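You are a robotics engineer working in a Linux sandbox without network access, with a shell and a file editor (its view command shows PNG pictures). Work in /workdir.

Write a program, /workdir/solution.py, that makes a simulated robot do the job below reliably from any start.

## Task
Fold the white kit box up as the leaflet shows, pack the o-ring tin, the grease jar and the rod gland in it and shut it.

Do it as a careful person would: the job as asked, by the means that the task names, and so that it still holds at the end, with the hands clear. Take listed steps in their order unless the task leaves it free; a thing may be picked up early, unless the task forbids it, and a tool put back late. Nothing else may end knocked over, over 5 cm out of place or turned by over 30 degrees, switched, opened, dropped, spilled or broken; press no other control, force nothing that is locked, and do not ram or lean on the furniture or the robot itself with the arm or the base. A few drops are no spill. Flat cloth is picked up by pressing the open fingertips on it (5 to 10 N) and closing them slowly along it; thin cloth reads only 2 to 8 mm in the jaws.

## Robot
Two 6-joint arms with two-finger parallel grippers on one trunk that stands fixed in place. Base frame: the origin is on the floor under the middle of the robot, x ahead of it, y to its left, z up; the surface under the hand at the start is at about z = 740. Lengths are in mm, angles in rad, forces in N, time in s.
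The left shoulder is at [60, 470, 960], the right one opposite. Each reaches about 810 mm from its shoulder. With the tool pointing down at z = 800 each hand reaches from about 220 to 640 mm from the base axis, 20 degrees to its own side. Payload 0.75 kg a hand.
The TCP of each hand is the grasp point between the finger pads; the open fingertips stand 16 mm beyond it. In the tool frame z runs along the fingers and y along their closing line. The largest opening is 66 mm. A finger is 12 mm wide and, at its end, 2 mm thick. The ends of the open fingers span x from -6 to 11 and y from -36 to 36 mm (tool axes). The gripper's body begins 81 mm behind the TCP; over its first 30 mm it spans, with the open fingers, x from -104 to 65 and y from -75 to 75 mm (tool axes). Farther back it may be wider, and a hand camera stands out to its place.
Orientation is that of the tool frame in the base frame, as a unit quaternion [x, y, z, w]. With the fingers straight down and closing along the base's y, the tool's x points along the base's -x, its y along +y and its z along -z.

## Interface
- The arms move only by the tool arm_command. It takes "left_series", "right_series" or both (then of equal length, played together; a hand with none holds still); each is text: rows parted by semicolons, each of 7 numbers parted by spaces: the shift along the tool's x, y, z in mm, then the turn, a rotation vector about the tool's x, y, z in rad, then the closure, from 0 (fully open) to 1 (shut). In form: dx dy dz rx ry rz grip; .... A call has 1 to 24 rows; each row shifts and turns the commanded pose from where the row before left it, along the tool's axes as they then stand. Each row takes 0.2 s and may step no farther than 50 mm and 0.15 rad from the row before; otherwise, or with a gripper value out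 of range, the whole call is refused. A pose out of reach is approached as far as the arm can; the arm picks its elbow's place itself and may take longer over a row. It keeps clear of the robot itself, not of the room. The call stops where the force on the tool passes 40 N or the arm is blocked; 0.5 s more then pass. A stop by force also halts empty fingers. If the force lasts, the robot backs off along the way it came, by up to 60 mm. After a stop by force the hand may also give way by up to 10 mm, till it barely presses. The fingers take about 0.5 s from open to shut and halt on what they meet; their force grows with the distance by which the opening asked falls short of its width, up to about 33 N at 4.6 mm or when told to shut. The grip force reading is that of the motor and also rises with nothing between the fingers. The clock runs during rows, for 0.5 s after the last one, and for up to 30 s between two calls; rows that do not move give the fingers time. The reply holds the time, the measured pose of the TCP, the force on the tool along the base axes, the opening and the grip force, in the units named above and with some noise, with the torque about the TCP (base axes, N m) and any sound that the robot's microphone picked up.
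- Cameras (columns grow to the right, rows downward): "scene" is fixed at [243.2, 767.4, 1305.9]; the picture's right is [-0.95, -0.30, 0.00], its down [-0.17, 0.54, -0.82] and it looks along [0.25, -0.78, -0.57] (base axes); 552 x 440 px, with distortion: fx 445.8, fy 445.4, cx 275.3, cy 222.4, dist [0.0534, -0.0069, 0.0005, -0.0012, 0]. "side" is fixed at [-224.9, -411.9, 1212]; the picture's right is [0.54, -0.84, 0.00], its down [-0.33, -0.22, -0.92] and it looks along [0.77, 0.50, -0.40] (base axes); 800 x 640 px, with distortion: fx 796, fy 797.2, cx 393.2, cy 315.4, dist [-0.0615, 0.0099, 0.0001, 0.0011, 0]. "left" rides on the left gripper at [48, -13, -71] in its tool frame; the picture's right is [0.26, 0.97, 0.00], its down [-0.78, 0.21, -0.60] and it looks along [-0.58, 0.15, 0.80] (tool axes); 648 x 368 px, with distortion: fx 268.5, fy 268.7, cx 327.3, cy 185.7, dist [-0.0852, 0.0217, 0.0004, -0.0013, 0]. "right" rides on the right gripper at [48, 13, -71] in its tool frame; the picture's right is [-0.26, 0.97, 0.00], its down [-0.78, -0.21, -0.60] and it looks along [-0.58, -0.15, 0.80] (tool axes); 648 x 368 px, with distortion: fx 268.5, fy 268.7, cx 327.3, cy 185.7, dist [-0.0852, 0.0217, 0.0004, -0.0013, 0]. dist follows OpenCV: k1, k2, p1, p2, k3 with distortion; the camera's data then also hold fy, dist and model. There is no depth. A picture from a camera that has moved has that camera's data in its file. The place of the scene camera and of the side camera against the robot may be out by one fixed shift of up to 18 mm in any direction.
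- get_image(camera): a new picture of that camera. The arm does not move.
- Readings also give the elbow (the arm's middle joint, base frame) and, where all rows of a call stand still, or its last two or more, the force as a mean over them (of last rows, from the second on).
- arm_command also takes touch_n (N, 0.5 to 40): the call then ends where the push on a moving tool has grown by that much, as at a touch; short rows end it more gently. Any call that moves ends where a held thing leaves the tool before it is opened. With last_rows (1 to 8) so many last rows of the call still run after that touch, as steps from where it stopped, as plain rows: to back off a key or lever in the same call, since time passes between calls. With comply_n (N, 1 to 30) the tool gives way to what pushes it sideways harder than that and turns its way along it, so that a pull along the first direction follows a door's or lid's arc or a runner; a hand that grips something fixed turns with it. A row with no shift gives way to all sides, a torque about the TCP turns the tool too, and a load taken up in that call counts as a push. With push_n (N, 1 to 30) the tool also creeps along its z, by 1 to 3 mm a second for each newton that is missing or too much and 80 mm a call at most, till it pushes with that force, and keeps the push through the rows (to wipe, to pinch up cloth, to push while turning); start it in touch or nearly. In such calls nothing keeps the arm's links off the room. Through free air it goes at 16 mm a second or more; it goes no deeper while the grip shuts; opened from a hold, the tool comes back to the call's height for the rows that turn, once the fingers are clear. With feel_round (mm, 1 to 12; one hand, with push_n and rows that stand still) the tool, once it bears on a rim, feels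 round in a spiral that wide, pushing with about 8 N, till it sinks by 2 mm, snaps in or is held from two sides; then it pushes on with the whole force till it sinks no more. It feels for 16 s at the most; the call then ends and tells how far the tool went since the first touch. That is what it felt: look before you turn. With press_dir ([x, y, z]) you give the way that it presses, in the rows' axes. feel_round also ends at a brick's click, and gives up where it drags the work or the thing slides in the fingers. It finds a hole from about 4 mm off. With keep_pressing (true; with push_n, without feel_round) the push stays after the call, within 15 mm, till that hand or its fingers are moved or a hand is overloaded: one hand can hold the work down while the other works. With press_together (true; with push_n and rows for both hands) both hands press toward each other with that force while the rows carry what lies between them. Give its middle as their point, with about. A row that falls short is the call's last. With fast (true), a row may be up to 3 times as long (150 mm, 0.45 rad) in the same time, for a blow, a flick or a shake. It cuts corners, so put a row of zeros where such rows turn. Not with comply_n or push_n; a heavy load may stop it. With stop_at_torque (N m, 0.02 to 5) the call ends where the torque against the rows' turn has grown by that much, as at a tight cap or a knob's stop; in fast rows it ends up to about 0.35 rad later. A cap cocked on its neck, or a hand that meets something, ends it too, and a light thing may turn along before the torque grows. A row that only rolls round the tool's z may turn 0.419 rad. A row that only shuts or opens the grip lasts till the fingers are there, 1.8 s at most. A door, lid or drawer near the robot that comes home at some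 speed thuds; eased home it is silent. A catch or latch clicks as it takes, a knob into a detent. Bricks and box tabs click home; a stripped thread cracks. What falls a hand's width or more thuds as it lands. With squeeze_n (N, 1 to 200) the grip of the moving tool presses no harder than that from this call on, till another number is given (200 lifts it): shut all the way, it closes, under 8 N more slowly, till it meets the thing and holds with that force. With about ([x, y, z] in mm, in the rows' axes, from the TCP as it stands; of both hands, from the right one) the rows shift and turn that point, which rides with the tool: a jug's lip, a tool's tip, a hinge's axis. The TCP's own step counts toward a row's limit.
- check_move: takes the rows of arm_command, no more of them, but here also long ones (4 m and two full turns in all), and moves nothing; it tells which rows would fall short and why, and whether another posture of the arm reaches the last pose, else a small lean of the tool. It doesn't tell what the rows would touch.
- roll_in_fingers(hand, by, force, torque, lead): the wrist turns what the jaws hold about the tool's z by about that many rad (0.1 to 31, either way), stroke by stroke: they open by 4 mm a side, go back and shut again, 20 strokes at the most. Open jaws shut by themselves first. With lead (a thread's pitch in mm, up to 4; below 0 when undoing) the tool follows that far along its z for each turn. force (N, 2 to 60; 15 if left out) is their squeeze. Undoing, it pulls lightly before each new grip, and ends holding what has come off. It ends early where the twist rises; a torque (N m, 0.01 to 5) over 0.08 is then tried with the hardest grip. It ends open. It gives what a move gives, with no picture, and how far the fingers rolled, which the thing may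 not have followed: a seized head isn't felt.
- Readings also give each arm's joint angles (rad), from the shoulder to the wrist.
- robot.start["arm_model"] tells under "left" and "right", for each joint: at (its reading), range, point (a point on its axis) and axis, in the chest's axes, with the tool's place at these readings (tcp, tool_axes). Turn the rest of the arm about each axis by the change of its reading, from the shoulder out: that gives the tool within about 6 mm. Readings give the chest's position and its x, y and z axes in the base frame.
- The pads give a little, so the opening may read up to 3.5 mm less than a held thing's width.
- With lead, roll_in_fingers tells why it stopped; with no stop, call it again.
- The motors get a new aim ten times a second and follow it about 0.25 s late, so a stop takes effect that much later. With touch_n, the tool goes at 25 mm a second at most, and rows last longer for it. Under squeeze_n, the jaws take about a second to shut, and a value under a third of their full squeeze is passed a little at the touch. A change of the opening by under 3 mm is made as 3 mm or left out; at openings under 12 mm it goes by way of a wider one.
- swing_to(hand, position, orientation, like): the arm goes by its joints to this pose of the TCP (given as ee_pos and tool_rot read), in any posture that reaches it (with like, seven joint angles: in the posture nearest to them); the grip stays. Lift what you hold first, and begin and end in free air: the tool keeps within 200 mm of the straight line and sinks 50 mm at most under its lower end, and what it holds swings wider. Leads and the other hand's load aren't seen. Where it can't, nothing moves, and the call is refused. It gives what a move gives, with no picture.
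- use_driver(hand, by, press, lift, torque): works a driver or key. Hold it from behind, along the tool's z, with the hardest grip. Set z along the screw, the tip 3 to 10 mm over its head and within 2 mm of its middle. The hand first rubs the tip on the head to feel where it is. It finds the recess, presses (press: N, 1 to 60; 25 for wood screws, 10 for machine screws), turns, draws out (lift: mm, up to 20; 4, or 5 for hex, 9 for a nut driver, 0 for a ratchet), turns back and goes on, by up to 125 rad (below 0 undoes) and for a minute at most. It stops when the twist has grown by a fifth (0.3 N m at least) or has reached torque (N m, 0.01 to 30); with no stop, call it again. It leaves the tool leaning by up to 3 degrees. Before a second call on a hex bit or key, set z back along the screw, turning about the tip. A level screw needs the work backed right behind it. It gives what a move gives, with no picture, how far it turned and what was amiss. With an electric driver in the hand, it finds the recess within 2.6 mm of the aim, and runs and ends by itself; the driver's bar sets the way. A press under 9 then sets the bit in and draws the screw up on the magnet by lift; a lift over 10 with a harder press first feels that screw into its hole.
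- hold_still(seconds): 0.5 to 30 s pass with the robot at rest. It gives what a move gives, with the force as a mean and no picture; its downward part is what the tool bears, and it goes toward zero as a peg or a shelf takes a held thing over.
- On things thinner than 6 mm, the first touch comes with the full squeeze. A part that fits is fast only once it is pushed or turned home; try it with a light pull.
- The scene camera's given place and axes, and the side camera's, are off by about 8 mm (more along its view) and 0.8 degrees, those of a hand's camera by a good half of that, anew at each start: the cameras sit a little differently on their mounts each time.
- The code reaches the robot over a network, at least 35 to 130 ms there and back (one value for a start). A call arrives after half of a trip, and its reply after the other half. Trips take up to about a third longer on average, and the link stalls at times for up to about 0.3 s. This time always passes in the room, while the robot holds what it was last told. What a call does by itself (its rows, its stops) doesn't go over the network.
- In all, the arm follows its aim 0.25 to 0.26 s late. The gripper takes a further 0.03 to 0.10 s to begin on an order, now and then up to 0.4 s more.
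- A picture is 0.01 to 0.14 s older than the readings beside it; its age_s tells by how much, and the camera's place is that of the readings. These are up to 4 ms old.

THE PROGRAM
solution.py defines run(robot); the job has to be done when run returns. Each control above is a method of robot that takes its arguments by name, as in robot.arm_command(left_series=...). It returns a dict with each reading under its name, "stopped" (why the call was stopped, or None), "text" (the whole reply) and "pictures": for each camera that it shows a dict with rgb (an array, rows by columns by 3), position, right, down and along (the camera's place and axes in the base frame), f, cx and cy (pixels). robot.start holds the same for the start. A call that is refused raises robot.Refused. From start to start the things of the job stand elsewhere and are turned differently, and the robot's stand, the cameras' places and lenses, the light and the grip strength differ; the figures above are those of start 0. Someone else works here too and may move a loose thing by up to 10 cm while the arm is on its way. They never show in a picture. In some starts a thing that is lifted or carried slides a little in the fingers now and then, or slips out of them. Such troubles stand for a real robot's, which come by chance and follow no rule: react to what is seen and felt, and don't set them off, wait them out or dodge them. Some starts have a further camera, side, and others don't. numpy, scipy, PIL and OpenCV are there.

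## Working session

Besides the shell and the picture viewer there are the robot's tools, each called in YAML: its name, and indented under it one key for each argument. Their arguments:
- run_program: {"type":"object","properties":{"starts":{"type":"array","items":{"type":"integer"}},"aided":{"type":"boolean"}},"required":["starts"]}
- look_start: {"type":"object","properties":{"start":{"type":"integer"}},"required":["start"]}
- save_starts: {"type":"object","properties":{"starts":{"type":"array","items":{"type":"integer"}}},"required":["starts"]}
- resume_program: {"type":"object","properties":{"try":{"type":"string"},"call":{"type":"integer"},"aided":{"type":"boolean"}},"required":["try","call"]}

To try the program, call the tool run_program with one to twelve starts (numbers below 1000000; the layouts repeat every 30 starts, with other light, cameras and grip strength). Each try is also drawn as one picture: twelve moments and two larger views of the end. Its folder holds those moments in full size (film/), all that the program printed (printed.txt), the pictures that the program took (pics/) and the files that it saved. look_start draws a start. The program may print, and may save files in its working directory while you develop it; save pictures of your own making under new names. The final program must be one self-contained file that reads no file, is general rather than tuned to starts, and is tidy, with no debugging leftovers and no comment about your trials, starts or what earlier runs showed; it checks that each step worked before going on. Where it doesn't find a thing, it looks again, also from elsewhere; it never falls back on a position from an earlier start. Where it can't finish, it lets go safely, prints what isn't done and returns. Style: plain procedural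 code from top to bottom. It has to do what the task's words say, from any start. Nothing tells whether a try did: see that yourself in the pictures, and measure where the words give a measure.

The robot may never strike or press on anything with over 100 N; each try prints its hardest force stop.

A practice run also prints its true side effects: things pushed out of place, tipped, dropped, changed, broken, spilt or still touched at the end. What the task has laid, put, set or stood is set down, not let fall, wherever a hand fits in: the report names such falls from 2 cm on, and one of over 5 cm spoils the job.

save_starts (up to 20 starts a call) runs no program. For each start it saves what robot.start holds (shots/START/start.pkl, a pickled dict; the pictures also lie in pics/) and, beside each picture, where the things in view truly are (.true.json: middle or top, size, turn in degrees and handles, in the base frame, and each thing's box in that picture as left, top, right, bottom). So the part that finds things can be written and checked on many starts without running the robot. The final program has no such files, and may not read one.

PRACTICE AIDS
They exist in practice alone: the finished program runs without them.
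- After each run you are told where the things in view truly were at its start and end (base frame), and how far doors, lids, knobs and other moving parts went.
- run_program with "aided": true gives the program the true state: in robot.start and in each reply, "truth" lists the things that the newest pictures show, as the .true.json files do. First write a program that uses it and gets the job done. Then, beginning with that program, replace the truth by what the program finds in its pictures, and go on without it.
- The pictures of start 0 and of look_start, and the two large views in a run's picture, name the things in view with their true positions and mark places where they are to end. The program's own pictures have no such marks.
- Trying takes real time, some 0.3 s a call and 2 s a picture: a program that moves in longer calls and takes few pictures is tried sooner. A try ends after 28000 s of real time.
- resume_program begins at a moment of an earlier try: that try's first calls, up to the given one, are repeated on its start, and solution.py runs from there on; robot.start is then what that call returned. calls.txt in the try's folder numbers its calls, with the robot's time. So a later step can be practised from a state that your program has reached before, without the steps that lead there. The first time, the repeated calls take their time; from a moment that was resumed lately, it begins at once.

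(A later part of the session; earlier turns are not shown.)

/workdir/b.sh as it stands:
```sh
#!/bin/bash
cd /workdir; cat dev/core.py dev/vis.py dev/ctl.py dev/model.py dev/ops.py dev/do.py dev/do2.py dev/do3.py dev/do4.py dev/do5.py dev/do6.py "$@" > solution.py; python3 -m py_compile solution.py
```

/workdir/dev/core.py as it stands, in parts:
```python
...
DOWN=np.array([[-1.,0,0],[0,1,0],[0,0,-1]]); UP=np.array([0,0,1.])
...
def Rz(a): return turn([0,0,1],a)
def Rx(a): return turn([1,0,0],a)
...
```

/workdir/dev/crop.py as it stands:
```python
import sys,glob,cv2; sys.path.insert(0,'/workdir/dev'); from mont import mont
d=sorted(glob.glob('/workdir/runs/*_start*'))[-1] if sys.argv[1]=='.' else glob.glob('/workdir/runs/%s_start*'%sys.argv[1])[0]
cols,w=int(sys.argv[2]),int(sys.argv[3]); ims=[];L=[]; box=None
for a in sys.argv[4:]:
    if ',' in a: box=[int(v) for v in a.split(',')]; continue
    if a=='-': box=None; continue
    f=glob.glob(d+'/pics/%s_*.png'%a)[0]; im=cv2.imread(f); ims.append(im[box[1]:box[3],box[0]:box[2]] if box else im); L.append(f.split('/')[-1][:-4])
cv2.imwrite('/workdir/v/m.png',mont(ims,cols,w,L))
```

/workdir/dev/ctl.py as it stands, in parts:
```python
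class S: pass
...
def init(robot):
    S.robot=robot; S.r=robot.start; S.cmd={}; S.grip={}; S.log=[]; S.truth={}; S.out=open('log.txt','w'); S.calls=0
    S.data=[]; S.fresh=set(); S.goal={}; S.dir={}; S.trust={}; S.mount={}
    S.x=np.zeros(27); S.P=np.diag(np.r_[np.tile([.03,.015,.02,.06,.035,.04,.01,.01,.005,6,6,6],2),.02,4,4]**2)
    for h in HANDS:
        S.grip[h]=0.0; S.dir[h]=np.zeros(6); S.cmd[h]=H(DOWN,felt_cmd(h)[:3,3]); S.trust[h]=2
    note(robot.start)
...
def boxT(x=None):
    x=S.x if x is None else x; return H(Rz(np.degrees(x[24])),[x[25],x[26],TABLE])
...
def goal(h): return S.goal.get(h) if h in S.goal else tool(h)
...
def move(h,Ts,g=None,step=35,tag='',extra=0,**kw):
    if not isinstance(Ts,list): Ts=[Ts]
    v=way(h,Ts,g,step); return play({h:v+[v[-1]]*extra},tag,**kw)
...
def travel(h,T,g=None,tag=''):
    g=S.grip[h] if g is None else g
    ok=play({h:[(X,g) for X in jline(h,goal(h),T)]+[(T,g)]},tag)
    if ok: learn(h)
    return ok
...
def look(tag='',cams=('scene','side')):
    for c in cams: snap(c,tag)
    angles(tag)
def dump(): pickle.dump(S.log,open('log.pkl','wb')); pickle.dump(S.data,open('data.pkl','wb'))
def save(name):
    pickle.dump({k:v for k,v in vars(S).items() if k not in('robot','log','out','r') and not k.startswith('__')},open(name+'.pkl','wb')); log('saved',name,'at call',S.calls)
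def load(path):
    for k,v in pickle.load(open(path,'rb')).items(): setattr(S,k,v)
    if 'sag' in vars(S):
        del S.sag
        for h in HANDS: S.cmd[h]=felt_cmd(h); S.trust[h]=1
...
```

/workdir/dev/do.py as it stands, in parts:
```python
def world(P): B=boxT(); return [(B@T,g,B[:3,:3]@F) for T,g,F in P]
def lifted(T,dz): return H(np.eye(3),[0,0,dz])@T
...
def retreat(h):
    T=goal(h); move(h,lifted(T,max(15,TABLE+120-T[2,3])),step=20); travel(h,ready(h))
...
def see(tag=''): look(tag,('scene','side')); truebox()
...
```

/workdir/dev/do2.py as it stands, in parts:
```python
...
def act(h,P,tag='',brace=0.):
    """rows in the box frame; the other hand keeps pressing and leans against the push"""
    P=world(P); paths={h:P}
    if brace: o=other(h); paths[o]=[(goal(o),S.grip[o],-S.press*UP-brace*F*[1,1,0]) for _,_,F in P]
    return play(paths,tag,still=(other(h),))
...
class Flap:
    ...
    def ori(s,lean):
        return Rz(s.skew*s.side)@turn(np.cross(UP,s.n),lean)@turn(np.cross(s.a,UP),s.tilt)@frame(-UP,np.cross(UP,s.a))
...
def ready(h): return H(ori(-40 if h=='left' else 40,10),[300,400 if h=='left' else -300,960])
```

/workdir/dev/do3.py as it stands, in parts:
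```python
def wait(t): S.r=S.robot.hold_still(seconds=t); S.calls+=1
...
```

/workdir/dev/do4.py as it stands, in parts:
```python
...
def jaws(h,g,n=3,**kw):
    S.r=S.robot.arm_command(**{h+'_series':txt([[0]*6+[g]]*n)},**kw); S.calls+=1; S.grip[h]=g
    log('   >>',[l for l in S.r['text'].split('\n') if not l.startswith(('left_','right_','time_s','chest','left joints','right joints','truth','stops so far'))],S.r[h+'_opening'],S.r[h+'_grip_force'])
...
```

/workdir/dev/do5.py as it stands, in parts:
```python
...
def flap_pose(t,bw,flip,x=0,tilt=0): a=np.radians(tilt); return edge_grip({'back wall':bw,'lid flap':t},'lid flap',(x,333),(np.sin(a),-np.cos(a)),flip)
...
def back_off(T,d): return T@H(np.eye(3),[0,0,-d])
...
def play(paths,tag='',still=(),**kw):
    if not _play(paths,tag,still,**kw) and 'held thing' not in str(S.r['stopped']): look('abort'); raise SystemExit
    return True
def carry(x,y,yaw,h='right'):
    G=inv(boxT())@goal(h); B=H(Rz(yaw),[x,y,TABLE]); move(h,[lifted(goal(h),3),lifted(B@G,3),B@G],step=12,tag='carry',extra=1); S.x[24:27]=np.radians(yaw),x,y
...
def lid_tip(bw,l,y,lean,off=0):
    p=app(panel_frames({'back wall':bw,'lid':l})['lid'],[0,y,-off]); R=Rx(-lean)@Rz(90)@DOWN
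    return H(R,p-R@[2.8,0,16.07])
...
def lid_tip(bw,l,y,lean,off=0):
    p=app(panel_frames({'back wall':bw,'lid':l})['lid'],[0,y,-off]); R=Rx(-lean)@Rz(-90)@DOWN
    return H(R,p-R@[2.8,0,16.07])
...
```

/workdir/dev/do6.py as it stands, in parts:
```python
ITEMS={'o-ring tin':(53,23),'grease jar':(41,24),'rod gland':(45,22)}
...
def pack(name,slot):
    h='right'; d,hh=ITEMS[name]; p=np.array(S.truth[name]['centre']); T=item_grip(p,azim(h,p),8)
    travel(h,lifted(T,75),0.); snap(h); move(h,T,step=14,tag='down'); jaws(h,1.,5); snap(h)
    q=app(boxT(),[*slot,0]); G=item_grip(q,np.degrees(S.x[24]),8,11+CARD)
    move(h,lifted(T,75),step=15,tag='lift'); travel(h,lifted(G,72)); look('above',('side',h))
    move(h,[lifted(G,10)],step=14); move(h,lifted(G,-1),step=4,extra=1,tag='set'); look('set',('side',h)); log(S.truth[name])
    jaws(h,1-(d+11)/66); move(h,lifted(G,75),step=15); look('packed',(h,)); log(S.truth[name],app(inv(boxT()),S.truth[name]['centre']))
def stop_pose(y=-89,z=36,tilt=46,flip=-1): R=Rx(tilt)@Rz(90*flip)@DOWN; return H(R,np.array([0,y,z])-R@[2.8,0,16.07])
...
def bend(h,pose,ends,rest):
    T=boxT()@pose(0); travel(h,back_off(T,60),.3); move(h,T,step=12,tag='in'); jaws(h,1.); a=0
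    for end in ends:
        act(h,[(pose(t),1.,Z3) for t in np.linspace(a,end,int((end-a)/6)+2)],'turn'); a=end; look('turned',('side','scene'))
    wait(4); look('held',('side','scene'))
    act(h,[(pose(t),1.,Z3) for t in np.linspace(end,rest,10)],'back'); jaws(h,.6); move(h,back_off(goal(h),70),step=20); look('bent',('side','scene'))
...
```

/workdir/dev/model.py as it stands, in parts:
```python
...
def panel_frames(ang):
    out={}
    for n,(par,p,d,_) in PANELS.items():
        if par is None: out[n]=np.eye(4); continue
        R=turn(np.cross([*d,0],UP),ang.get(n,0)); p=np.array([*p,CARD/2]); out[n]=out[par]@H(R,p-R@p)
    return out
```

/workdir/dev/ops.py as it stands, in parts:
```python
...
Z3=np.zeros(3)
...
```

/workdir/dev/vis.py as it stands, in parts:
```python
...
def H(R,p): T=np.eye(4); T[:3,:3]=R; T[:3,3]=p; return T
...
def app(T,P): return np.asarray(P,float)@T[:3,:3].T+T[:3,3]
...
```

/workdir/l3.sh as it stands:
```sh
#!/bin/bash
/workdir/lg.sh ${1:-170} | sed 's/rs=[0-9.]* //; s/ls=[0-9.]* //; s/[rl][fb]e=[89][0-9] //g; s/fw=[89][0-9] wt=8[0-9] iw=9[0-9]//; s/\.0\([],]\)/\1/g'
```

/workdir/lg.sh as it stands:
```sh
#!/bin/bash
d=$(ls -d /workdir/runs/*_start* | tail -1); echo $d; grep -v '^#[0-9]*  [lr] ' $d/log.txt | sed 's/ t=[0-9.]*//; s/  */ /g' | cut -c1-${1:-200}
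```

View /workdir/v/leaf.png

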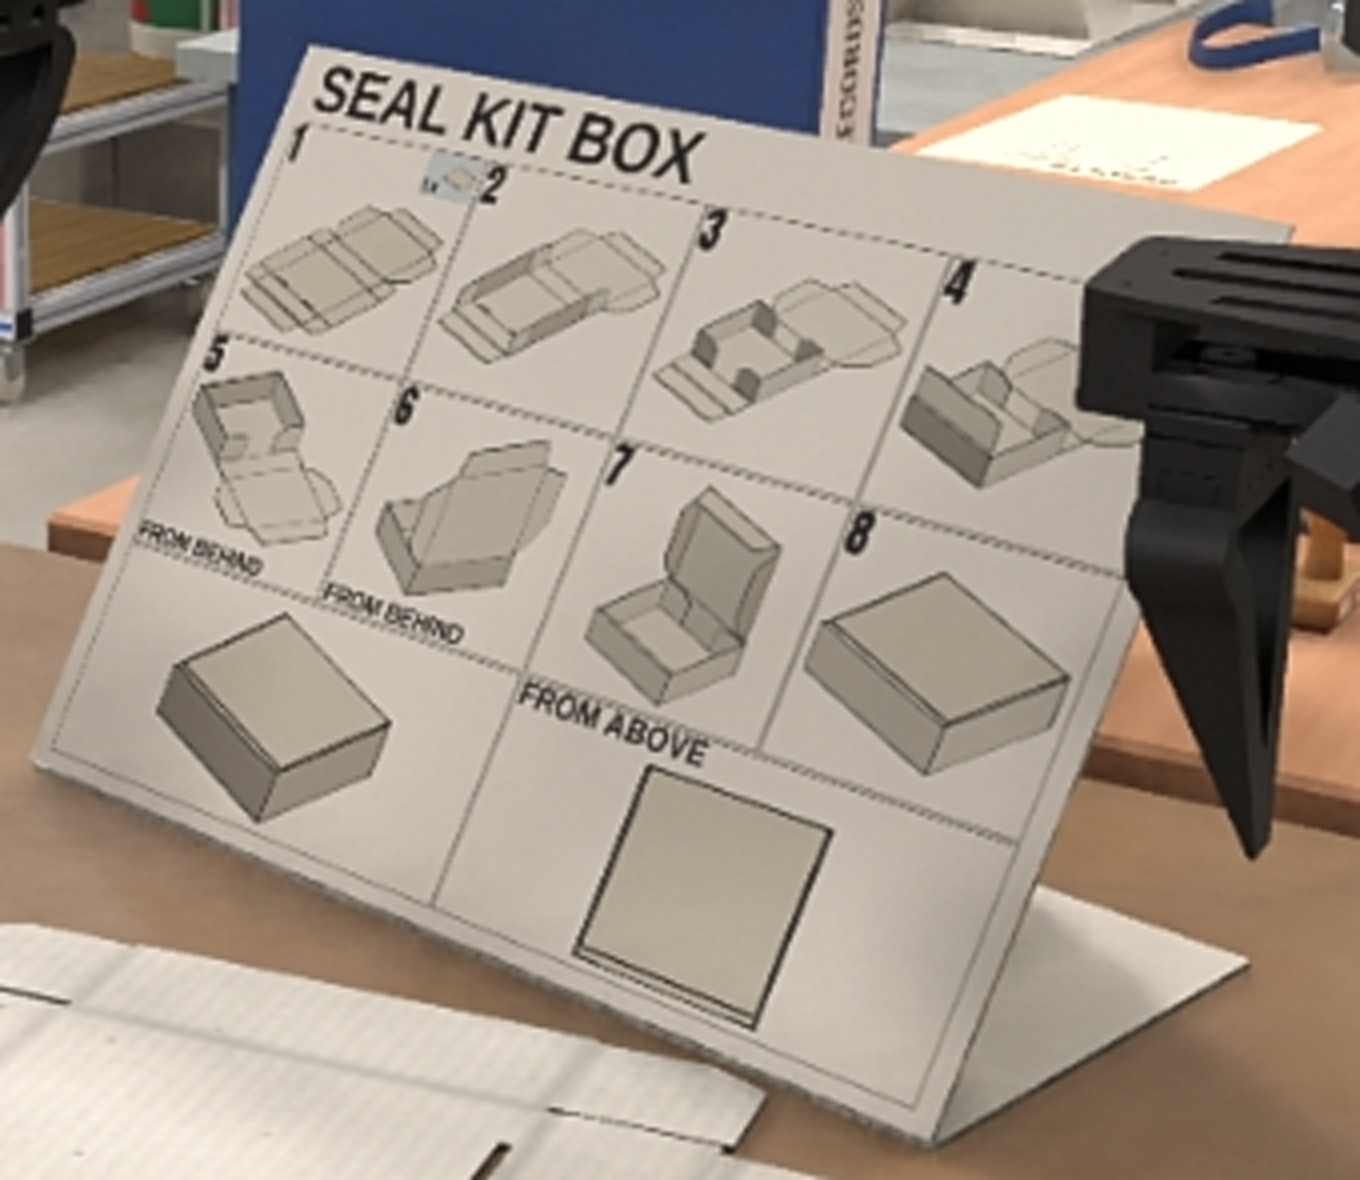

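View /workdir/runs/045_start26/film.png

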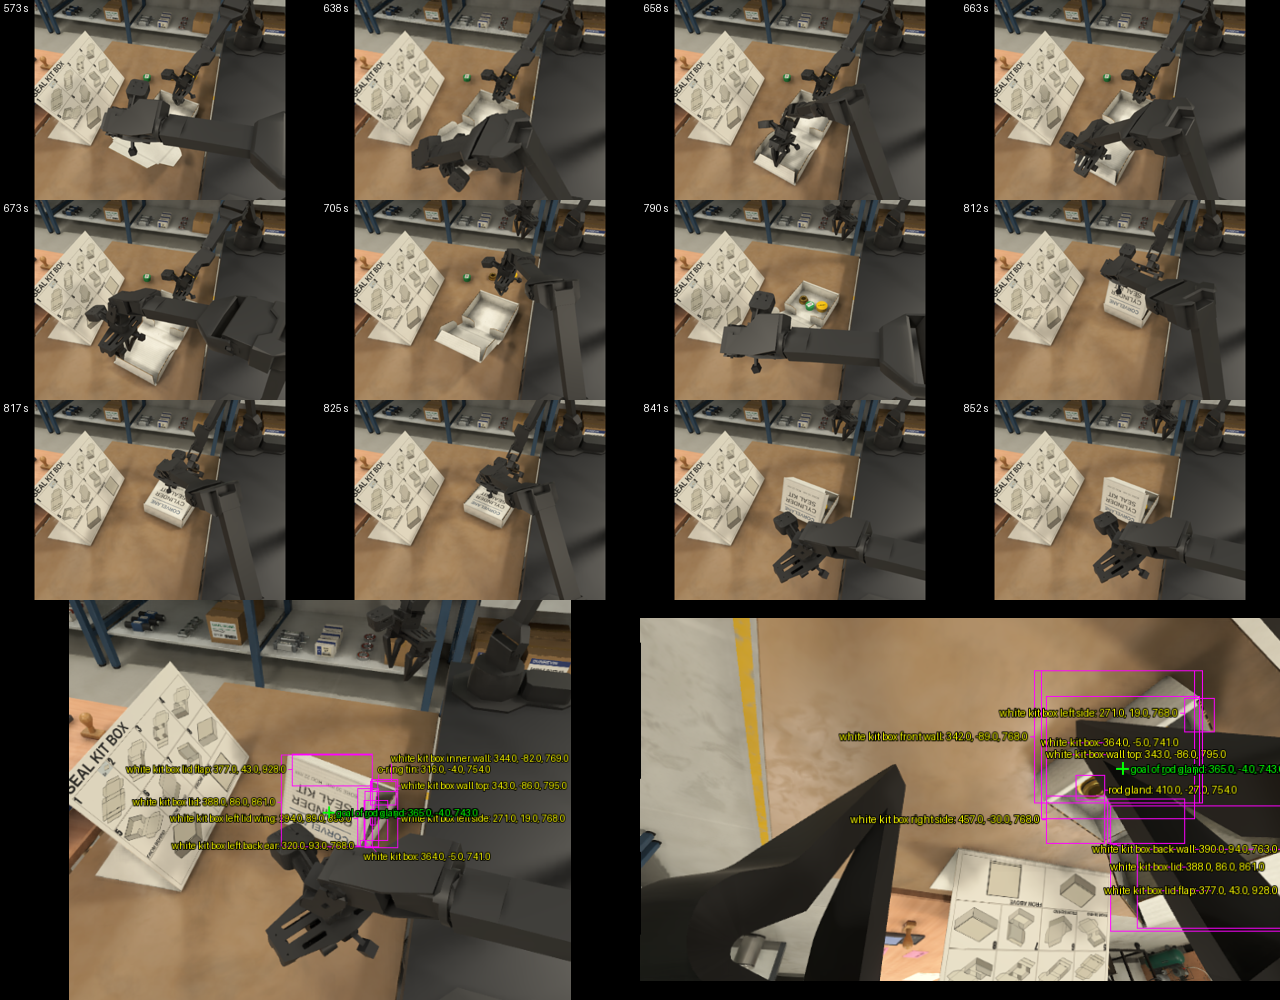

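```bash
cd /workdir; cat >> dev/do6.py <<'EOF'
def shut(bw):
    T=boxT()@stop_pose(); travel('right',lifted(back_off(T,40),40),0.); move('right',[back_off(T,15),T],step=10,tag='stop')
    h='left'; P=[(lid_tip(b,0,272,l,3),1.,Z3) for b,l in zip(np.linspace(bw,90,14),np.linspace(72,45,14))]
    T=boxT()@lid_tip(bw-7,0,272,74,3); travel(h,back_off(T,55),1.); move(h,T,step=15)
    lid=lambda a,b,n,F=0:[(lid_tip(90,l,272,45-l*.2,1),1.,-F*(l-a)/(b-a)*UP) for l in np.linspace(a,b,n)]
    act(h,P+lid(0,62,14),'over'); look('over',('side','scene')); save('over')
    B=boxT(); move('right',[B@stop_pose(-104,40),B@stop_pose(-106,62)],step=8); act(h,lid(62,69,4)); look('69',('side','scene','right'))
    move('right',B@stop_pose(-72,61),step=4,extra=1,tag='push'); look('pushed',('side','scene','right')); save('pushed')
    act(h,lid(69,77,5),'in'); look('77',('side','scene','right'))
    move('right',[B@stop_pose(-98,62),B@stop_pose(-96,40)],step=6); look('away',('side','scene','right'))
    act(h,lid(77,91,9,7),'down'); wait(3); look('90',('side','scene','right')); save('down')
    move(h,lifted(goal(h),25),step=5); see('up'); retreat(h); move('right',back_off(goal('right'),30)); retreat('right'); see('end'); wait(20); see('end')
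EOF
cat > dev/e28.py <<'EOF'
def run(robot):
    init(robot)
    try:
        load('/workdir/runs/044_start26/wing2.pkl'); bend('left',lambda t:flap_pose(t,33,-1,0,10),(124,),70); save('flap')
        travel('left',H(ori(-90,30),[400,380,1000]))
        carry(365,-10,-15); jaws('right',.4); move('right',lifted(goal('right'),70)); see('carried')
        for n,s in zip(ITEMS,((-50,-8),(3,14),(52,-8))): pack(n,s)
        travel('right',ready('right')); see('packed'); save('packed')
        shut(S.truth['back wall']['now']-2)
    finally: dump()
EOF
./b.sh dev/e28.py
```

```text
(no output)
```

resume_program:
  try: "044_start26"
  call: 335
  aided: true

```text
start 26: the program ran to its end; ended at 776 s after 92 calls; force stops 1, the hardest at 40 N; side effects: kit box front is still touched; kit box lid is still touched; kit box flap is still touched; picture: runs/046_start26/film.png
truly, at the start (base frame, mm): white kit box middle [388.0, 42.0, 741.0], turned -6.0 degrees; o-ring tin middle [306.0, -241.0, 751.0], turned -98.0 degrees; white kit box inside top [388.0, 44.0, 743.0], turned -6.0 degrees; grease jar middle [536.0, -163.0, 752.0], turned 99.0 degrees; rod gland middle [406.0, -210.0, 751.0], turned -26.0 degrees; white kit box left side middle [265.0, 54.0, 741.0], turned to 0.0 degrees (shut 90.0, open 0.0); white kit box back wall middle [399.0, 155.0, 741.0], turned to -0.0 degrees (shut 90.0, open 0.0); white kit box front wall middle [377.0, -70.0, 741.0], turned to -0.0 degrees (shut 90.0, open 0.0); white kit box left back ear middle [276.0, 166.0, 741.0], turned to 0.0 degrees (shut 90.0, open 0.0); white kit box left front ear middle [255.0, -58.0, 741.0], turned to -0.0 degrees (shut 90.0, open 0.0); white kit box wall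 top middle [374.0, -100.0, 741.0], turned to -0.0 degrees (shut 90.0, open 0.0); white kit box right side middle [511.0, 30.0, 741.0], turned to 0.0 degrees (shut 90.0, open 0.0); white kit box inner wall middle [371.0, -129.0, 741.0], turned to -0.0 degrees (shut 90.0, open 0.0); white kit box right back ear middle [521.0, 142.0, 741.0], turned to 0.0 degrees (shut 90.0, open 0.0); white kit box right front ear middle [499.0, -82.0, 741.0], turned to -0.0 degrees (shut 90.0, open 0.0); white kit box lid middle [410.0, 263.0, 741.0], turned to 0.0 degrees (shut 90.0, open 0.0)
truly, at the end (base frame, mm): white kit box middle [373.0, -8.0, 741.0], turned -16.0 degrees; grease jar middle [378.0, 3.0, 755.0], turned 50.0 degrees; white kit box wall top middle [350.0, -88.0, 795.0], turned to 84.6 degrees (shut 90.0, open 0.0); white kit box lid flap middle [352.0, -82.0, 832.0], turned to 82.7 degrees (shut 90.0, open 0.0); white kit box front wall middle [349.0, -91.0, 768.0], turned to 89.8 degrees (shut 90.0, open 0.0); white kit box lid middle [376.0, 2.0, 823.0], turned to 69.1 degrees (shut 90.0, open 0.0); white kit box right lid wing middle [461.0, -33.0, 805.0], turned to 89.6 degrees (shut 90.0, open 0.0); white kit box left lid wing middle [285.0, 16.0, 805.0], turned to 91.1 degrees (shut 90.0, open 0.0); white kit box right side middle [466.0, -34.0, 768.0], turned to 90.0 degrees (shut 90.0, open 0.0); white kit box left side middle [280.0, 19.0, 768.0], turned to 89.6 degrees (shut 90.0, open 0.0); white kit box back wall middle [396.0, 76.0, 768.0], turned to 90.5 degrees (shut 90.0, open 0.0); white kit box right back ear middle [460.0, 54.0, 768.0], turned to 91.1 degrees (shut 90.0, open 0.0); white kit box left back ear middle [330.0, 90.0, 768.0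], turned to 91.1 degrees (shut 90.0, open 0.0); leaflet middle [739.0, 79.0, 873.0], turned -87.0 degrees
truly, parts that move: white kit box left side turns from 90 (shut) to 0 (open) degrees: 0 at the start, 0 to 89.7 on the way, 89.6 at the end; white kit box back wall turns from 90 (shut) to 0 (open) degrees: -0 at the start, -0 to 90.5 on the way, 90.5 at the end; white kit box front wall turns from 90 (shut) to 0 (open) degrees: -0 at the start, -0 to 90.5 on the way, 89.8 at the end; white kit box left back ear turns from 90 (shut) to 0 (open) degrees: 0 at the start, 0 to 91.3 on the way, 91.1 at the end; white kit box left front ear turns from 90 (shut) to 0 (open) degrees: -0 at the start, -0 to 89.6 on the way, 89.6 at the end; white kit box wall top turns from 90 (shut) to 0 (open) degrees: -0 at the start, -0 to 84.6 on the way, 84.6 at the end; white kit box right side turns from 90 (shut) to 0 (open) degrees: 0 at the start, 0 to 90 on the way, 90 at the end; white kit box inner wall turns from 90 (shut) to 0 (open) degrees: -0 at the start, -0 to 96.3 on the way, 95 at the end
```

```bash
cd /workdir; ./l3.sh 210 | grep -v "name'" | grep -vE 'down r|lift r|set r|above|\[set|>> \[\]'
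```

```text
/workdir/runs/046_start26
#337 in l box [ 2.4 294.2 134.7] err [-0.4 0.6 -1.1] F [1.8, 1.9, 4.8] op 46.0 d 366
#339 turn l box [ 3.6 235.1 130.5] err [ 0.9 -1.4 -0.3] F [-8.5, 10.2, 3.7] op 2.1 d 445
 [turned] #341 [353, 53, 741] -13.0 0  bw=32 rlw=90 llw=91 lf=123
 [held] #344 [353, 53, 741] -13.0 0  bw=32 rlw=90 llw=91 lf=123
#345 back l box [ 3.1 257.3 150.6] err [ 0.3 -1.8 0.8] F [10.6, -9.7, -3.1] op 1.8 d 387
 [bent] #349 [353, 53, 741] -13.0 0  rlw=90 llw=91 lf=70
saved flap at call 349
#351 carry r box [ 21.1 -145.5 32.1] err [-0.8 -1.5 -2.2] F [3.3, 7.2, -0.9] op 8.3 d 459
 [carried] #355 [364, -12, 741] -15.0 0  bw=33 llw=91 lf=70
 [packed] #371 [364, -12, 741] -15.0 0  bw=33 llw=91 lf=70
 [packed] #387 [364, -12, 741] -15.0 0  bw=33 rlw=90 lf=70
 [packed] #403 [364, -12, 741] -15.0 0  bw=33 rlw=90 lf=70
 [packed] #406 [364, -12, 741] -15.0 0  bw=33 rlw=90 llw=91 lf=70
saved packed at call 406
#409 stop r box [ 1.1 -103.3 44.7] err [ 1.1 -0.8 -0.5] F [-6.9, -8.1, 6.3] op 65.8 d 328
#413 over l box [ 4.9 -21.2 133.4] err [ 4.9 1.8 -0.2] F [-11.3, 15.9, 1.9] op 0.0 d 520
 [over] #415 [365, -8, 741] -15.0 0  bw=90 l=63 rlw=90 llw=91 lf=70
saved over at call 415
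 [69] #420 [365, -8, 741] -15.0 0  bw=90 l=70 rlw=90 llw=91 lf=70
#421 push r box [ 1.7 -90.5 66.6] err [ 1.7 -5. -3.5] F [-12.7, -21.5, 9.5] op 65.8 d 340
 [pushed] #424 [368, -7, 741] -15.0 0 fw=90 wt=84 bw=90 l=69 rlw=90 llw=91 lf=84
saved pushed at call 424
 >> ['stopped in row 5 (left hand): the force on the tool passed its limit at 40 N (the readings are from after the stop); the commanded pose is now the measured one']
#425 stopped l box [ 14.1 -28.3 120.8] err [14.1 8.3 19.1] F [-0.7, 1.2, 1.2] op 0.3 d 530
#425 in l box [ 14.1 -28.3 120.8] err [0. 0. 0.] F [-0.7, 1.2, 1.2] op 0.3 d 532
 [abort] #427 [373, -8, 741] -16.0 0 fw=90 wt=85 bw=90 l=69 rlw=90 llw=91 lf=83
```

```bash
cd /workdir; ls runs/046_start26/pics | grep png | tail -11 | tr '\n' ' '
```

```text
466_side.png 474_side.png 475_scene.png 478_side.png 479_scene.png 480_right.png 482_side.png 483_scene.png 484_right.png 486_scene.png 487_side.png 
```

```bash
cd /workdir; python3 dev/crop.py . 2 700 480 484 230,240,560,430 478 482
```

```text
(no output)
```

View /workdir/v/m.png

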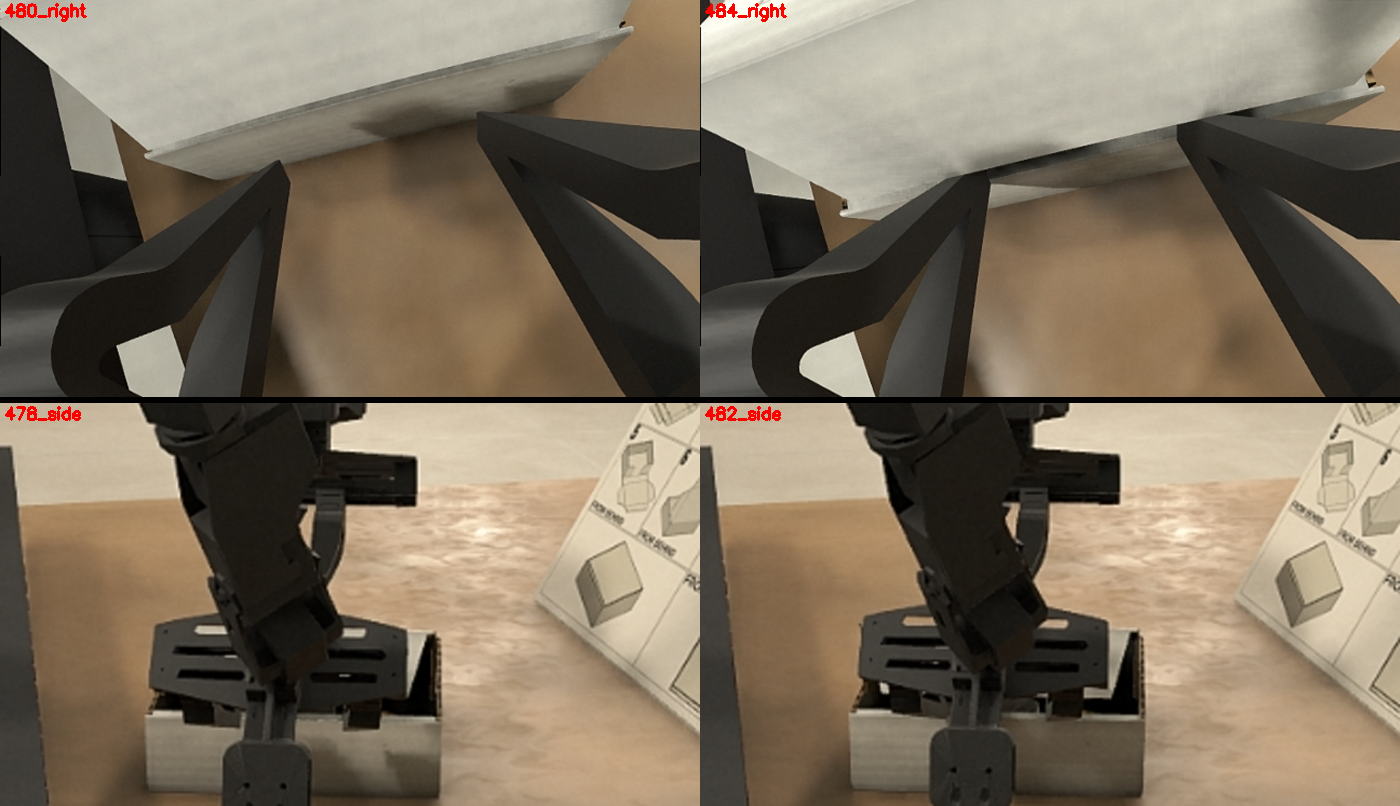

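```bash
cd /workdir; cat >> dev/do6.py <<'EOF'
def flap_push(l,f,r=28,tilt=46):
    p=app(panel_frames({'back wall':90,'lid':l,'lid flap':f})['lid flap'],[0,301+r,0]); R=Rx(tilt)@Rz(-90)@DOWN
    return H(R,p-R@[7.7,0,16.07])
def lidrows(a,b,n,F=0): return [(lid_tip(90,l,272,45-l*.2,1),1.,-F*(l-a)/(b-a)*UP) for l in np.linspace(a,b,n)]
EOF
cat > dev/e29.py <<'EOF'
def run(robot):
    init(robot)
    try:
        load('/workdir/runs/046_start26/over.pkl'); see(); h='left'; B=boxT()
        move('right',[B@stop_pose(-108,40),B@flap_push(68,45)],step=8); act(h,lidrows(62,68,4)); look('68',('side','right'))
        for a,b in((50,85),(85,97),(97,108)):
            act('right',[(flap_push(68,f),0.,Z3) for f in np.linspace(a,b,5)],'push'); look('pushed',('side','right'))
        ls=np.linspace(68,77,6)
        play({'left':world(lidrows(68,77,6)),'right':[(B@flap_push(l,108-(l-68)),0.,Z3) for l in ls]},'in'); look('77',('side','right')); save('in')
        move('right',[H(np.eye(3),B[:3,:3]@[0,-28,0])@goal('right'),B@stop_pose(-100,40)],step=6); look('away',('side','right'))
        act(h,lidrows(77,91,9,7),'down'); wait(3); look('90',('side','scene','right')); save('down')
        move(h,lifted(goal(h),25),step=5); see('up'); retreat(h); move('right',back_off(goal('right'),30)); retreat('right'); see('end'); wait(20); see('end')
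    finally: dump()
EOF
./b.sh dev/e29.py
```

```text
(no output)
```

resume_program:
  try: "046_start26"
  call: 415
  aided: true

```text
start 26: the program ran to its end; ended at 786 s after 24 calls; force stops 1, the hardest at 40 N; side effects: kit box front is still touched; kit box lid is still touched; picture: runs/047_start26/film.png
truly, at the start (base frame, mm): white kit box middle [388.0, 42.0, 741.0], turned -6.0 degrees; o-ring tin middle [306.0, -241.0, 751.0], turned -98.0 degrees; white kit box inside top [388.0, 44.0, 743.0], turned -6.0 degrees; grease jar middle [536.0, -163.0, 752.0], turned 99.0 degrees; rod gland middle [406.0, -210.0, 751.0], turned -26.0 degrees; white kit box left side middle [265.0, 54.0, 741.0], turned to 0.0 degrees (shut 90.0, open 0.0); white kit box back wall middle [399.0, 155.0, 741.0], turned to -0.0 degrees (shut 90.0, open 0.0); white kit box front wall middle [377.0, -70.0, 741.0], turned to -0.0 degrees (shut 90.0, open 0.0); white kit box left back ear middle [276.0, 166.0, 741.0], turned to 0.0 degrees (shut 90.0, open 0.0); white kit box left front ear middle [255.0, -58.0, 741.0], turned to -0.0 degrees (shut 90.0, open 0.0); white kit box wall top middle [374.0, -100.0, 741.0], turned to -0.0 degrees (shut 90.0, open 0.0); white kit box right side middle [511.0, 30.0, 741.0], turned to 0.0 degrees (shut 90.0, open 0.0); white kit box inner wall middle [371.0, -129.0, 741.0], turned to -0.0 degrees (shut 90.0, open 0.0); white kit box right back ear middle [521.0, 142.0, 741.0], turned to 0.0 degrees (shut 90.0, open 0.0); white kit box right front ear middle [499.0, -82.0, 741.0], turned to -0.0 degrees (shut 90.0, open 0.0); white kit box lid middle [410.0, 263.0, 741.0], turned to 0.0 degrees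 (shut 90.0, open 0.0)
truly, at the end (base frame, mm): white kit box middle [373.0, -18.0, 741.0], turned -15.0 degrees; white kit box wall top middle [352.0, -99.0, 794.0], turned to 94.9 degrees (shut 90.0, open 0.0); white kit box front wall middle [351.0, -102.0, 768.0], turned to 89.5 degrees (shut 90.0, open 0.0); white kit box inner wall middle [353.0, -95.0, 768.0], turned to 84.3 degrees (shut 90.0, open 0.0); white kit box lid flap middle [354.0, -89.0, 816.0], turned to 91.9 degrees (shut 90.0, open 0.0); white kit box lid middle [376.0, -8.0, 816.0], turned to 77.0 degrees (shut 90.0, open 0.0); white kit box left lid wing middle [285.0, 7.0, 797.0], turned to 90.7 degrees (shut 90.0, open 0.0); white kit box right lid wing middle [463.0, -40.0, 797.0], turned to 89.5 degrees (shut 90.0, open 0.0); white kit box left side middle [280.0, 7.0, 768.0], turned to 89.7 degrees (shut 90.0, open 0.0); white kit box right side middle [467.0, -43.0, 768.0], turned to 90.0 degrees (shut 90.0, open 0.0); white kit box back wall middle [396.0, 67.0, 768.0], turned to 87.8 degrees (shut 90.0, open 0.0); white kit box left back ear middle [330.0, 80.0, 768.0], turned to 90.1 degrees (shut 90.0, open 0.0); white kit box right back ear middle [460.0, 45.0, 768.0], turned to 90.0 degrees (shut 90.0, open 0.0); leaflet middle [739.0, 79.0, 873.0], turned -87.0 degrees
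truly, parts that move: white kit box left side turns from 90 (shut) to 0 (open) degrees: 0 at the start, 0 to 89.7 on the way, 89.7 at the end; white kit box back wall turns from 90 (shut) to 0 (open) degrees: -0 at the start, -0 to 90.5 on the way, 87.8 at the end; white kit box front wall turns from 90 (shut) to 0 (open) degrees: -0 at the start, -0 to 89.9 on the way, 89.5 at the end; white kit box left back ear turns from 90 (shut) to 0 (open) degrees: 0 at the start, 0 to 90.1 on the way, 90.1 at the end; white kit box left front ear turns from 90 (shut) to 0 (open) degrees: -0 at the start, -0 to -0 on the way, -0 at the end; white kit box wall top turns from 90 (shut) to 0 (open) degrees: -0 at the start, -0 to 94.9 on the way, 94.9 at the end; white kit box right side turns from 90 (shut) to 0 (open) degrees: 0 at the start, 0 to 90 on the way, 90 at the end; white kit box inner wall turns from 90 (shut) to 0 (open) degrees: -0 at the start, -0 to 96.3 on the way, 84.3 at the end
```

```bash
cd /workdir; ./l3.sh 210
```

```text
/workdir/runs/047_start26
 [] #417 [365, -8, 741] -15.0 0  bw=90 l=63 rlw=90 llw=91 lf=70
 [68] #421 [370, -9, 741] -15.0 0  bw=90 l=64 rlw=90 llw=91 lf=66
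#422 push r box [ 1. -94.3 96.1] err [ 1. -0.3 0.1] F [-8.9, -11.7, 5.1] op 65.8 d 337
 [pushed] #424 [371, -8, 741] -15.0 0  bw=90 l=67 rlw=90 llw=91 lf=86
#425 push r box [ 1.3 -89.4 94.9] err [ 1.3 -0.7 1.2] F [-8.8, -11.3, 4.9] op 65.8 d 341
 [pushed] #427 [371, -8, 741] -15.0 0  bw=87 l=72 rlw=90 llw=91 lf=89
#428 push r box [ 1.4 -84.6 93.2] err [ 1.4 -1.2 0.8] F [-9.3, -11.7, 4.3] op 65.8 d 346
 [pushed] #430 [371, -8, 741] -15.0 0  bw=86 l=73 rlw=90 llw=91 lf=96
#431 in l box [ 5.2 -36.8 110.7] err [ 5.2 -0.2 9.1] F [-13.4, 21, 10.4] op 0.0 d 527
#431 in r box [ 1.8 -92.4 68.8] err [ 1.8 -1.4 0.5] F [1.1, 1.1, 6.4] op 65.8 d 339
 [77] #433 [371, -7, 741] -15.0 0  bw=90 l=74 rlw=90 llw=91 lf=96
saved in at call 433
 [away] #436 [371, -8, 741] -15.0 0  bw=90 l=74 rlw=90 llw=91 lf=95
 >> ['stopped in row 9 (left hand): the force on the tool passed its limit at 40 N (the readings are from after the stop); the commanded pose is now the measured one']
#437 stopped l box [ 10.2 -44. 109.8] err [10.2 -2.7 40. ] F [1, -1.5, -0.6] op 0.0 d 533
#437 down l box [ 10.2 -44. 109.8] err [0. 0. 0.] F [1, -1.5, -0.6] op 0.0 d 534
 [abort] #439 [373, -18, 741] -15.0 0 fw=90 wt=95 iw=84 bw=88 l=77 rlw=90 llw=91 lf=92
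```

```bash
cd /workdir; cat > dev/e29.py <<'EOF'
def run(robot):
    init(robot)
    try:
        load('/workdir/runs/046_start26/over.pkl'); see(); h='left'; B=boxT()
        move('right',[B@stop_pose(-122,42),B@stop_pose(-122,92)],step=10); act(h,lidrows(62,68,4)); look('68',('side','right'))
        for a,b in((55,90),(90,108),(108,125)):
            act('right',[(flap_push(68,f,30),0.,Z3) for f in np.linspace(a,b,5)],'push'); look('pushed',('side','right'))
        ls=np.linspace(68,77,6)
        play({'left':world(lidrows(68,77,6)),'right':[(B@flap_push(l,125-1.5*(l-68),30),0.,Z3) for l in ls]},'in'); look('77',('side','right')); save('in')
        move('right',[H(np.eye(3),B[:3,:3]@[0,-35,3])@goal('right'),B@stop_pose(-100,40)],step=6); look('away',('side','right'))
        assert S.truth['lid']['now']>75
        act(h,lidrows(77,91,9,7),'down'); wait(3); look('90',('side','scene','right')); save('down')
        move(h,lifted(goal(h),25),step=5); see('up'); retreat(h); move('right',back_off(goal('right'),30)); retreat('right'); see('end'); wait(20); see('end')
    finally: dump()
EOF
./b.sh dev/e29.py
```

```text
(no output)
```

resume_program:
  try: "046_start26"
  call: 415
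  aided: true

```text
start 26: the program ran to its end; ended at 829 s after 40 calls; force stops 0; side effects: none; picture: runs/048_start26/film.png
truly, at the start (base frame, mm): white kit box middle [388.0, 42.0, 741.0], turned -6.0 degrees; o-ring tin middle [306.0, -241.0, 751.0], turned -98.0 degrees; white kit box inside top [388.0, 44.0, 743.0], turned -6.0 degrees; grease jar middle [536.0, -163.0, 752.0], turned 99.0 degrees; rod gland middle [406.0, -210.0, 751.0], turned -26.0 degrees; white kit box left side middle [265.0, 54.0, 741.0], turned to 0.0 degrees (shut 90.0, open 0.0); white kit box back wall middle [399.0, 155.0, 741.0], turned to -0.0 degrees (shut 90.0, open 0.0); white kit box front wall middle [377.0, -70.0, 741.0], turned to -0.0 degrees (shut 90.0, open 0.0); white kit box left back ear middle [276.0, 166.0, 741.0], turned to 0.0 degrees (shut 90.0, open 0.0); white kit box left front ear middle [255.0, -58.0, 741.0], turned to -0.0 degrees (shut 90.0, open 0.0); white kit box wall top middle [374.0, -100.0, 741.0], turned to -0.0 degrees (shut 90.0, open 0.0); white kit box right side middle [511.0, 30.0, 741.0], turned to 0.0 degrees (shut 90.0, open 0.0); white kit box inner wall middle [371.0, -129.0, 741.0], turned to -0.0 degrees (shut 90.0, open 0.0); white kit box right back ear middle [521.0, 142.0, 741.0], turned to 0.0 degrees (shut 90.0, open 0.0); white kit box right front ear middle [499.0, -82.0, 741.0], turned to -0.0 degrees (shut 90.0, open 0.0); white kit box lid middle [410.0, 263.0, 741.0], turned to 0.0 degrees (shut 90.0, open 0.0)
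truly, at the end (base frame, mm): white kit box middle [363.0, -14.0, 741.0], turned -15.0 degrees; white kit box wall top middle [342.0, -94.0, 795.0], turned to 84.4 degrees (shut 90.0, open 0.0); white kit box front wall middle [341.0, -97.0, 768.0], turned to 89.5 degrees (shut 90.0, open 0.0); white kit box inner wall middle [343.0, -91.0, 769.0], turned to 94.8 degrees (shut 90.0, open 0.0); white kit box lid flap middle [344.0, -86.0, 772.0], turned to 87.2 degrees (shut 90.0, open 0.0); white kit box lid middle [365.0, -7.0, 794.0], turned to 92.5 degrees (shut 90.0, open 0.0); white kit box right lid wing middle [453.0, -34.0, 774.0], turned to 89.2 degrees (shut 90.0, open 0.0); white kit box right side middle [456.0, -38.0, 768.0], turned to 90.0 degrees (shut 90.0, open 0.0); white kit box left lid wing middle [275.0, 14.0, 774.0], turned to 90.4 degrees (shut 90.0, open 0.0); white kit box left side middle [270.0, 11.0, 768.0], turned to 89.6 degrees (shut 90.0, open 0.0); white kit box back wall middle [386.0, 71.0, 768.0], turned to 87.6 degrees (shut 90.0, open 0.0)
truly, parts that move: white kit box left side turns from 90 (shut) to 0 (open) degrees: 0 at the start, 0 to 89.6 on the way, 89.6 at the end; white kit box back wall turns from 90 (shut) to 0 (open) degrees: -0 at the start, -0 to 90.5 on the way, 87.6 at the end; white kit box front wall turns from 90 (shut) to 0 (open) degrees: -0 at the start, -0 to 90 on the way, 89.5 at the end; white kit box left back ear turns from 90 (shut) to 0 (open) degrees: 0 at the start, 0 to 90 on the way, 89.4 at the end; white kit box left front ear turns from 90 (shut) to 0 (open) degrees: -0 at the start, -0 to -0 on the way, -0 at the end; white kit box wall top turns from 90 (shut) to 0 (open) degrees: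 -0 at the start, -0 to 84.4 on the way, 84.4 at the end; white kit box right side turns from 90 (shut) to 0 (open) degrees: 0 at the start, 0 to 90 on the way, 90 at the end; white kit box inner wall turns from 90 (shut) to 0 (open) degrees: -0 at the start, -0 to 95 on the way, 94.8 at the end
```

```bash
cd /workdir; ./l3.sh 210
```

```text
/workdir/runs/048_start26
 [] #417 [365, -8, 741] -15.0 0  bw=90 l=63 rlw=90 llw=91 lf=70
 [68] #421 [365, -8, 741] -15.0 0  bw=90 l=68 rlw=90 llw=91 lf=70
#422 push r box [ -0.1 -92.7 93.3] err [-0.1 -0.1 0.3] F [-8.3, -11.1, 5.2] op 65.8 d 338
 [pushed] #424 [365, -8, 741] -15.0 0  bw=88 l=71 rlw=90 llw=91 lf=88
#425 push r box [ 1.8 -85.3 90.4] err [ 1.8 -1.8 -0.1] F [-9.1, -12.2, 5] op 65.8 d 346
 [pushed] #427 [365, -8, 741] -15.0 0  bw=86 l=74 rlw=90 llw=91 lf=99
#428 push r box [ 1.1 -76.9 89.3] err [ 1.1 -2.1 -1.5] F [-9.4, -14.3, 4.5] op 65.8 d 353
 [pushed] #430 [365, -8, 741] -15.0 0  bw=86 l=74 rlw=90 llw=91 lf=117
#431 in l box [ 5.3 -35.8 103.5] err [5.3 0.8 1.8] F [-12.5, 18.2, 2.9] op 0.0 d 527
#431 in r box [ 0.6 -84.7 68.3] err [ 0.6 -0. 2. ] F [-0.5, 1.8, 5] op 65.8 d 345
 [77] #433 [366, -7, 741] -15.0 0  bw=87 l=81 rlw=89 llw=90 lf=104
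saved in at call 433
 [away] #436 [363, -15, 741] -15.0 0  bw=87 l=81 rlw=89 llw=90 lf=92
#437 down l box [ 0.8 -39.7 70.4] err [0.8 1.6 0.6] F [-12.7, 18.7, 15.4] op 0.0 d 533
 [90] #441 [363, -15, 741] -15.0 0  bw=90 l=92 rlw=89 llw=90 lf=88
saved down at call 441
 [up] #444 [363, -14, 741] -15.0 0  bw=88 l=93 rlw=89 llw=90 lf=87
 [end] #452 [363, -14, 741] -15.0 0  bw=88 l=92 rlw=89 llw=90 lf=87
 [end] #455 [363, -14, 741] -15.0 0  bw=88 l=92 rlw=89 llw=90 lf=87
```

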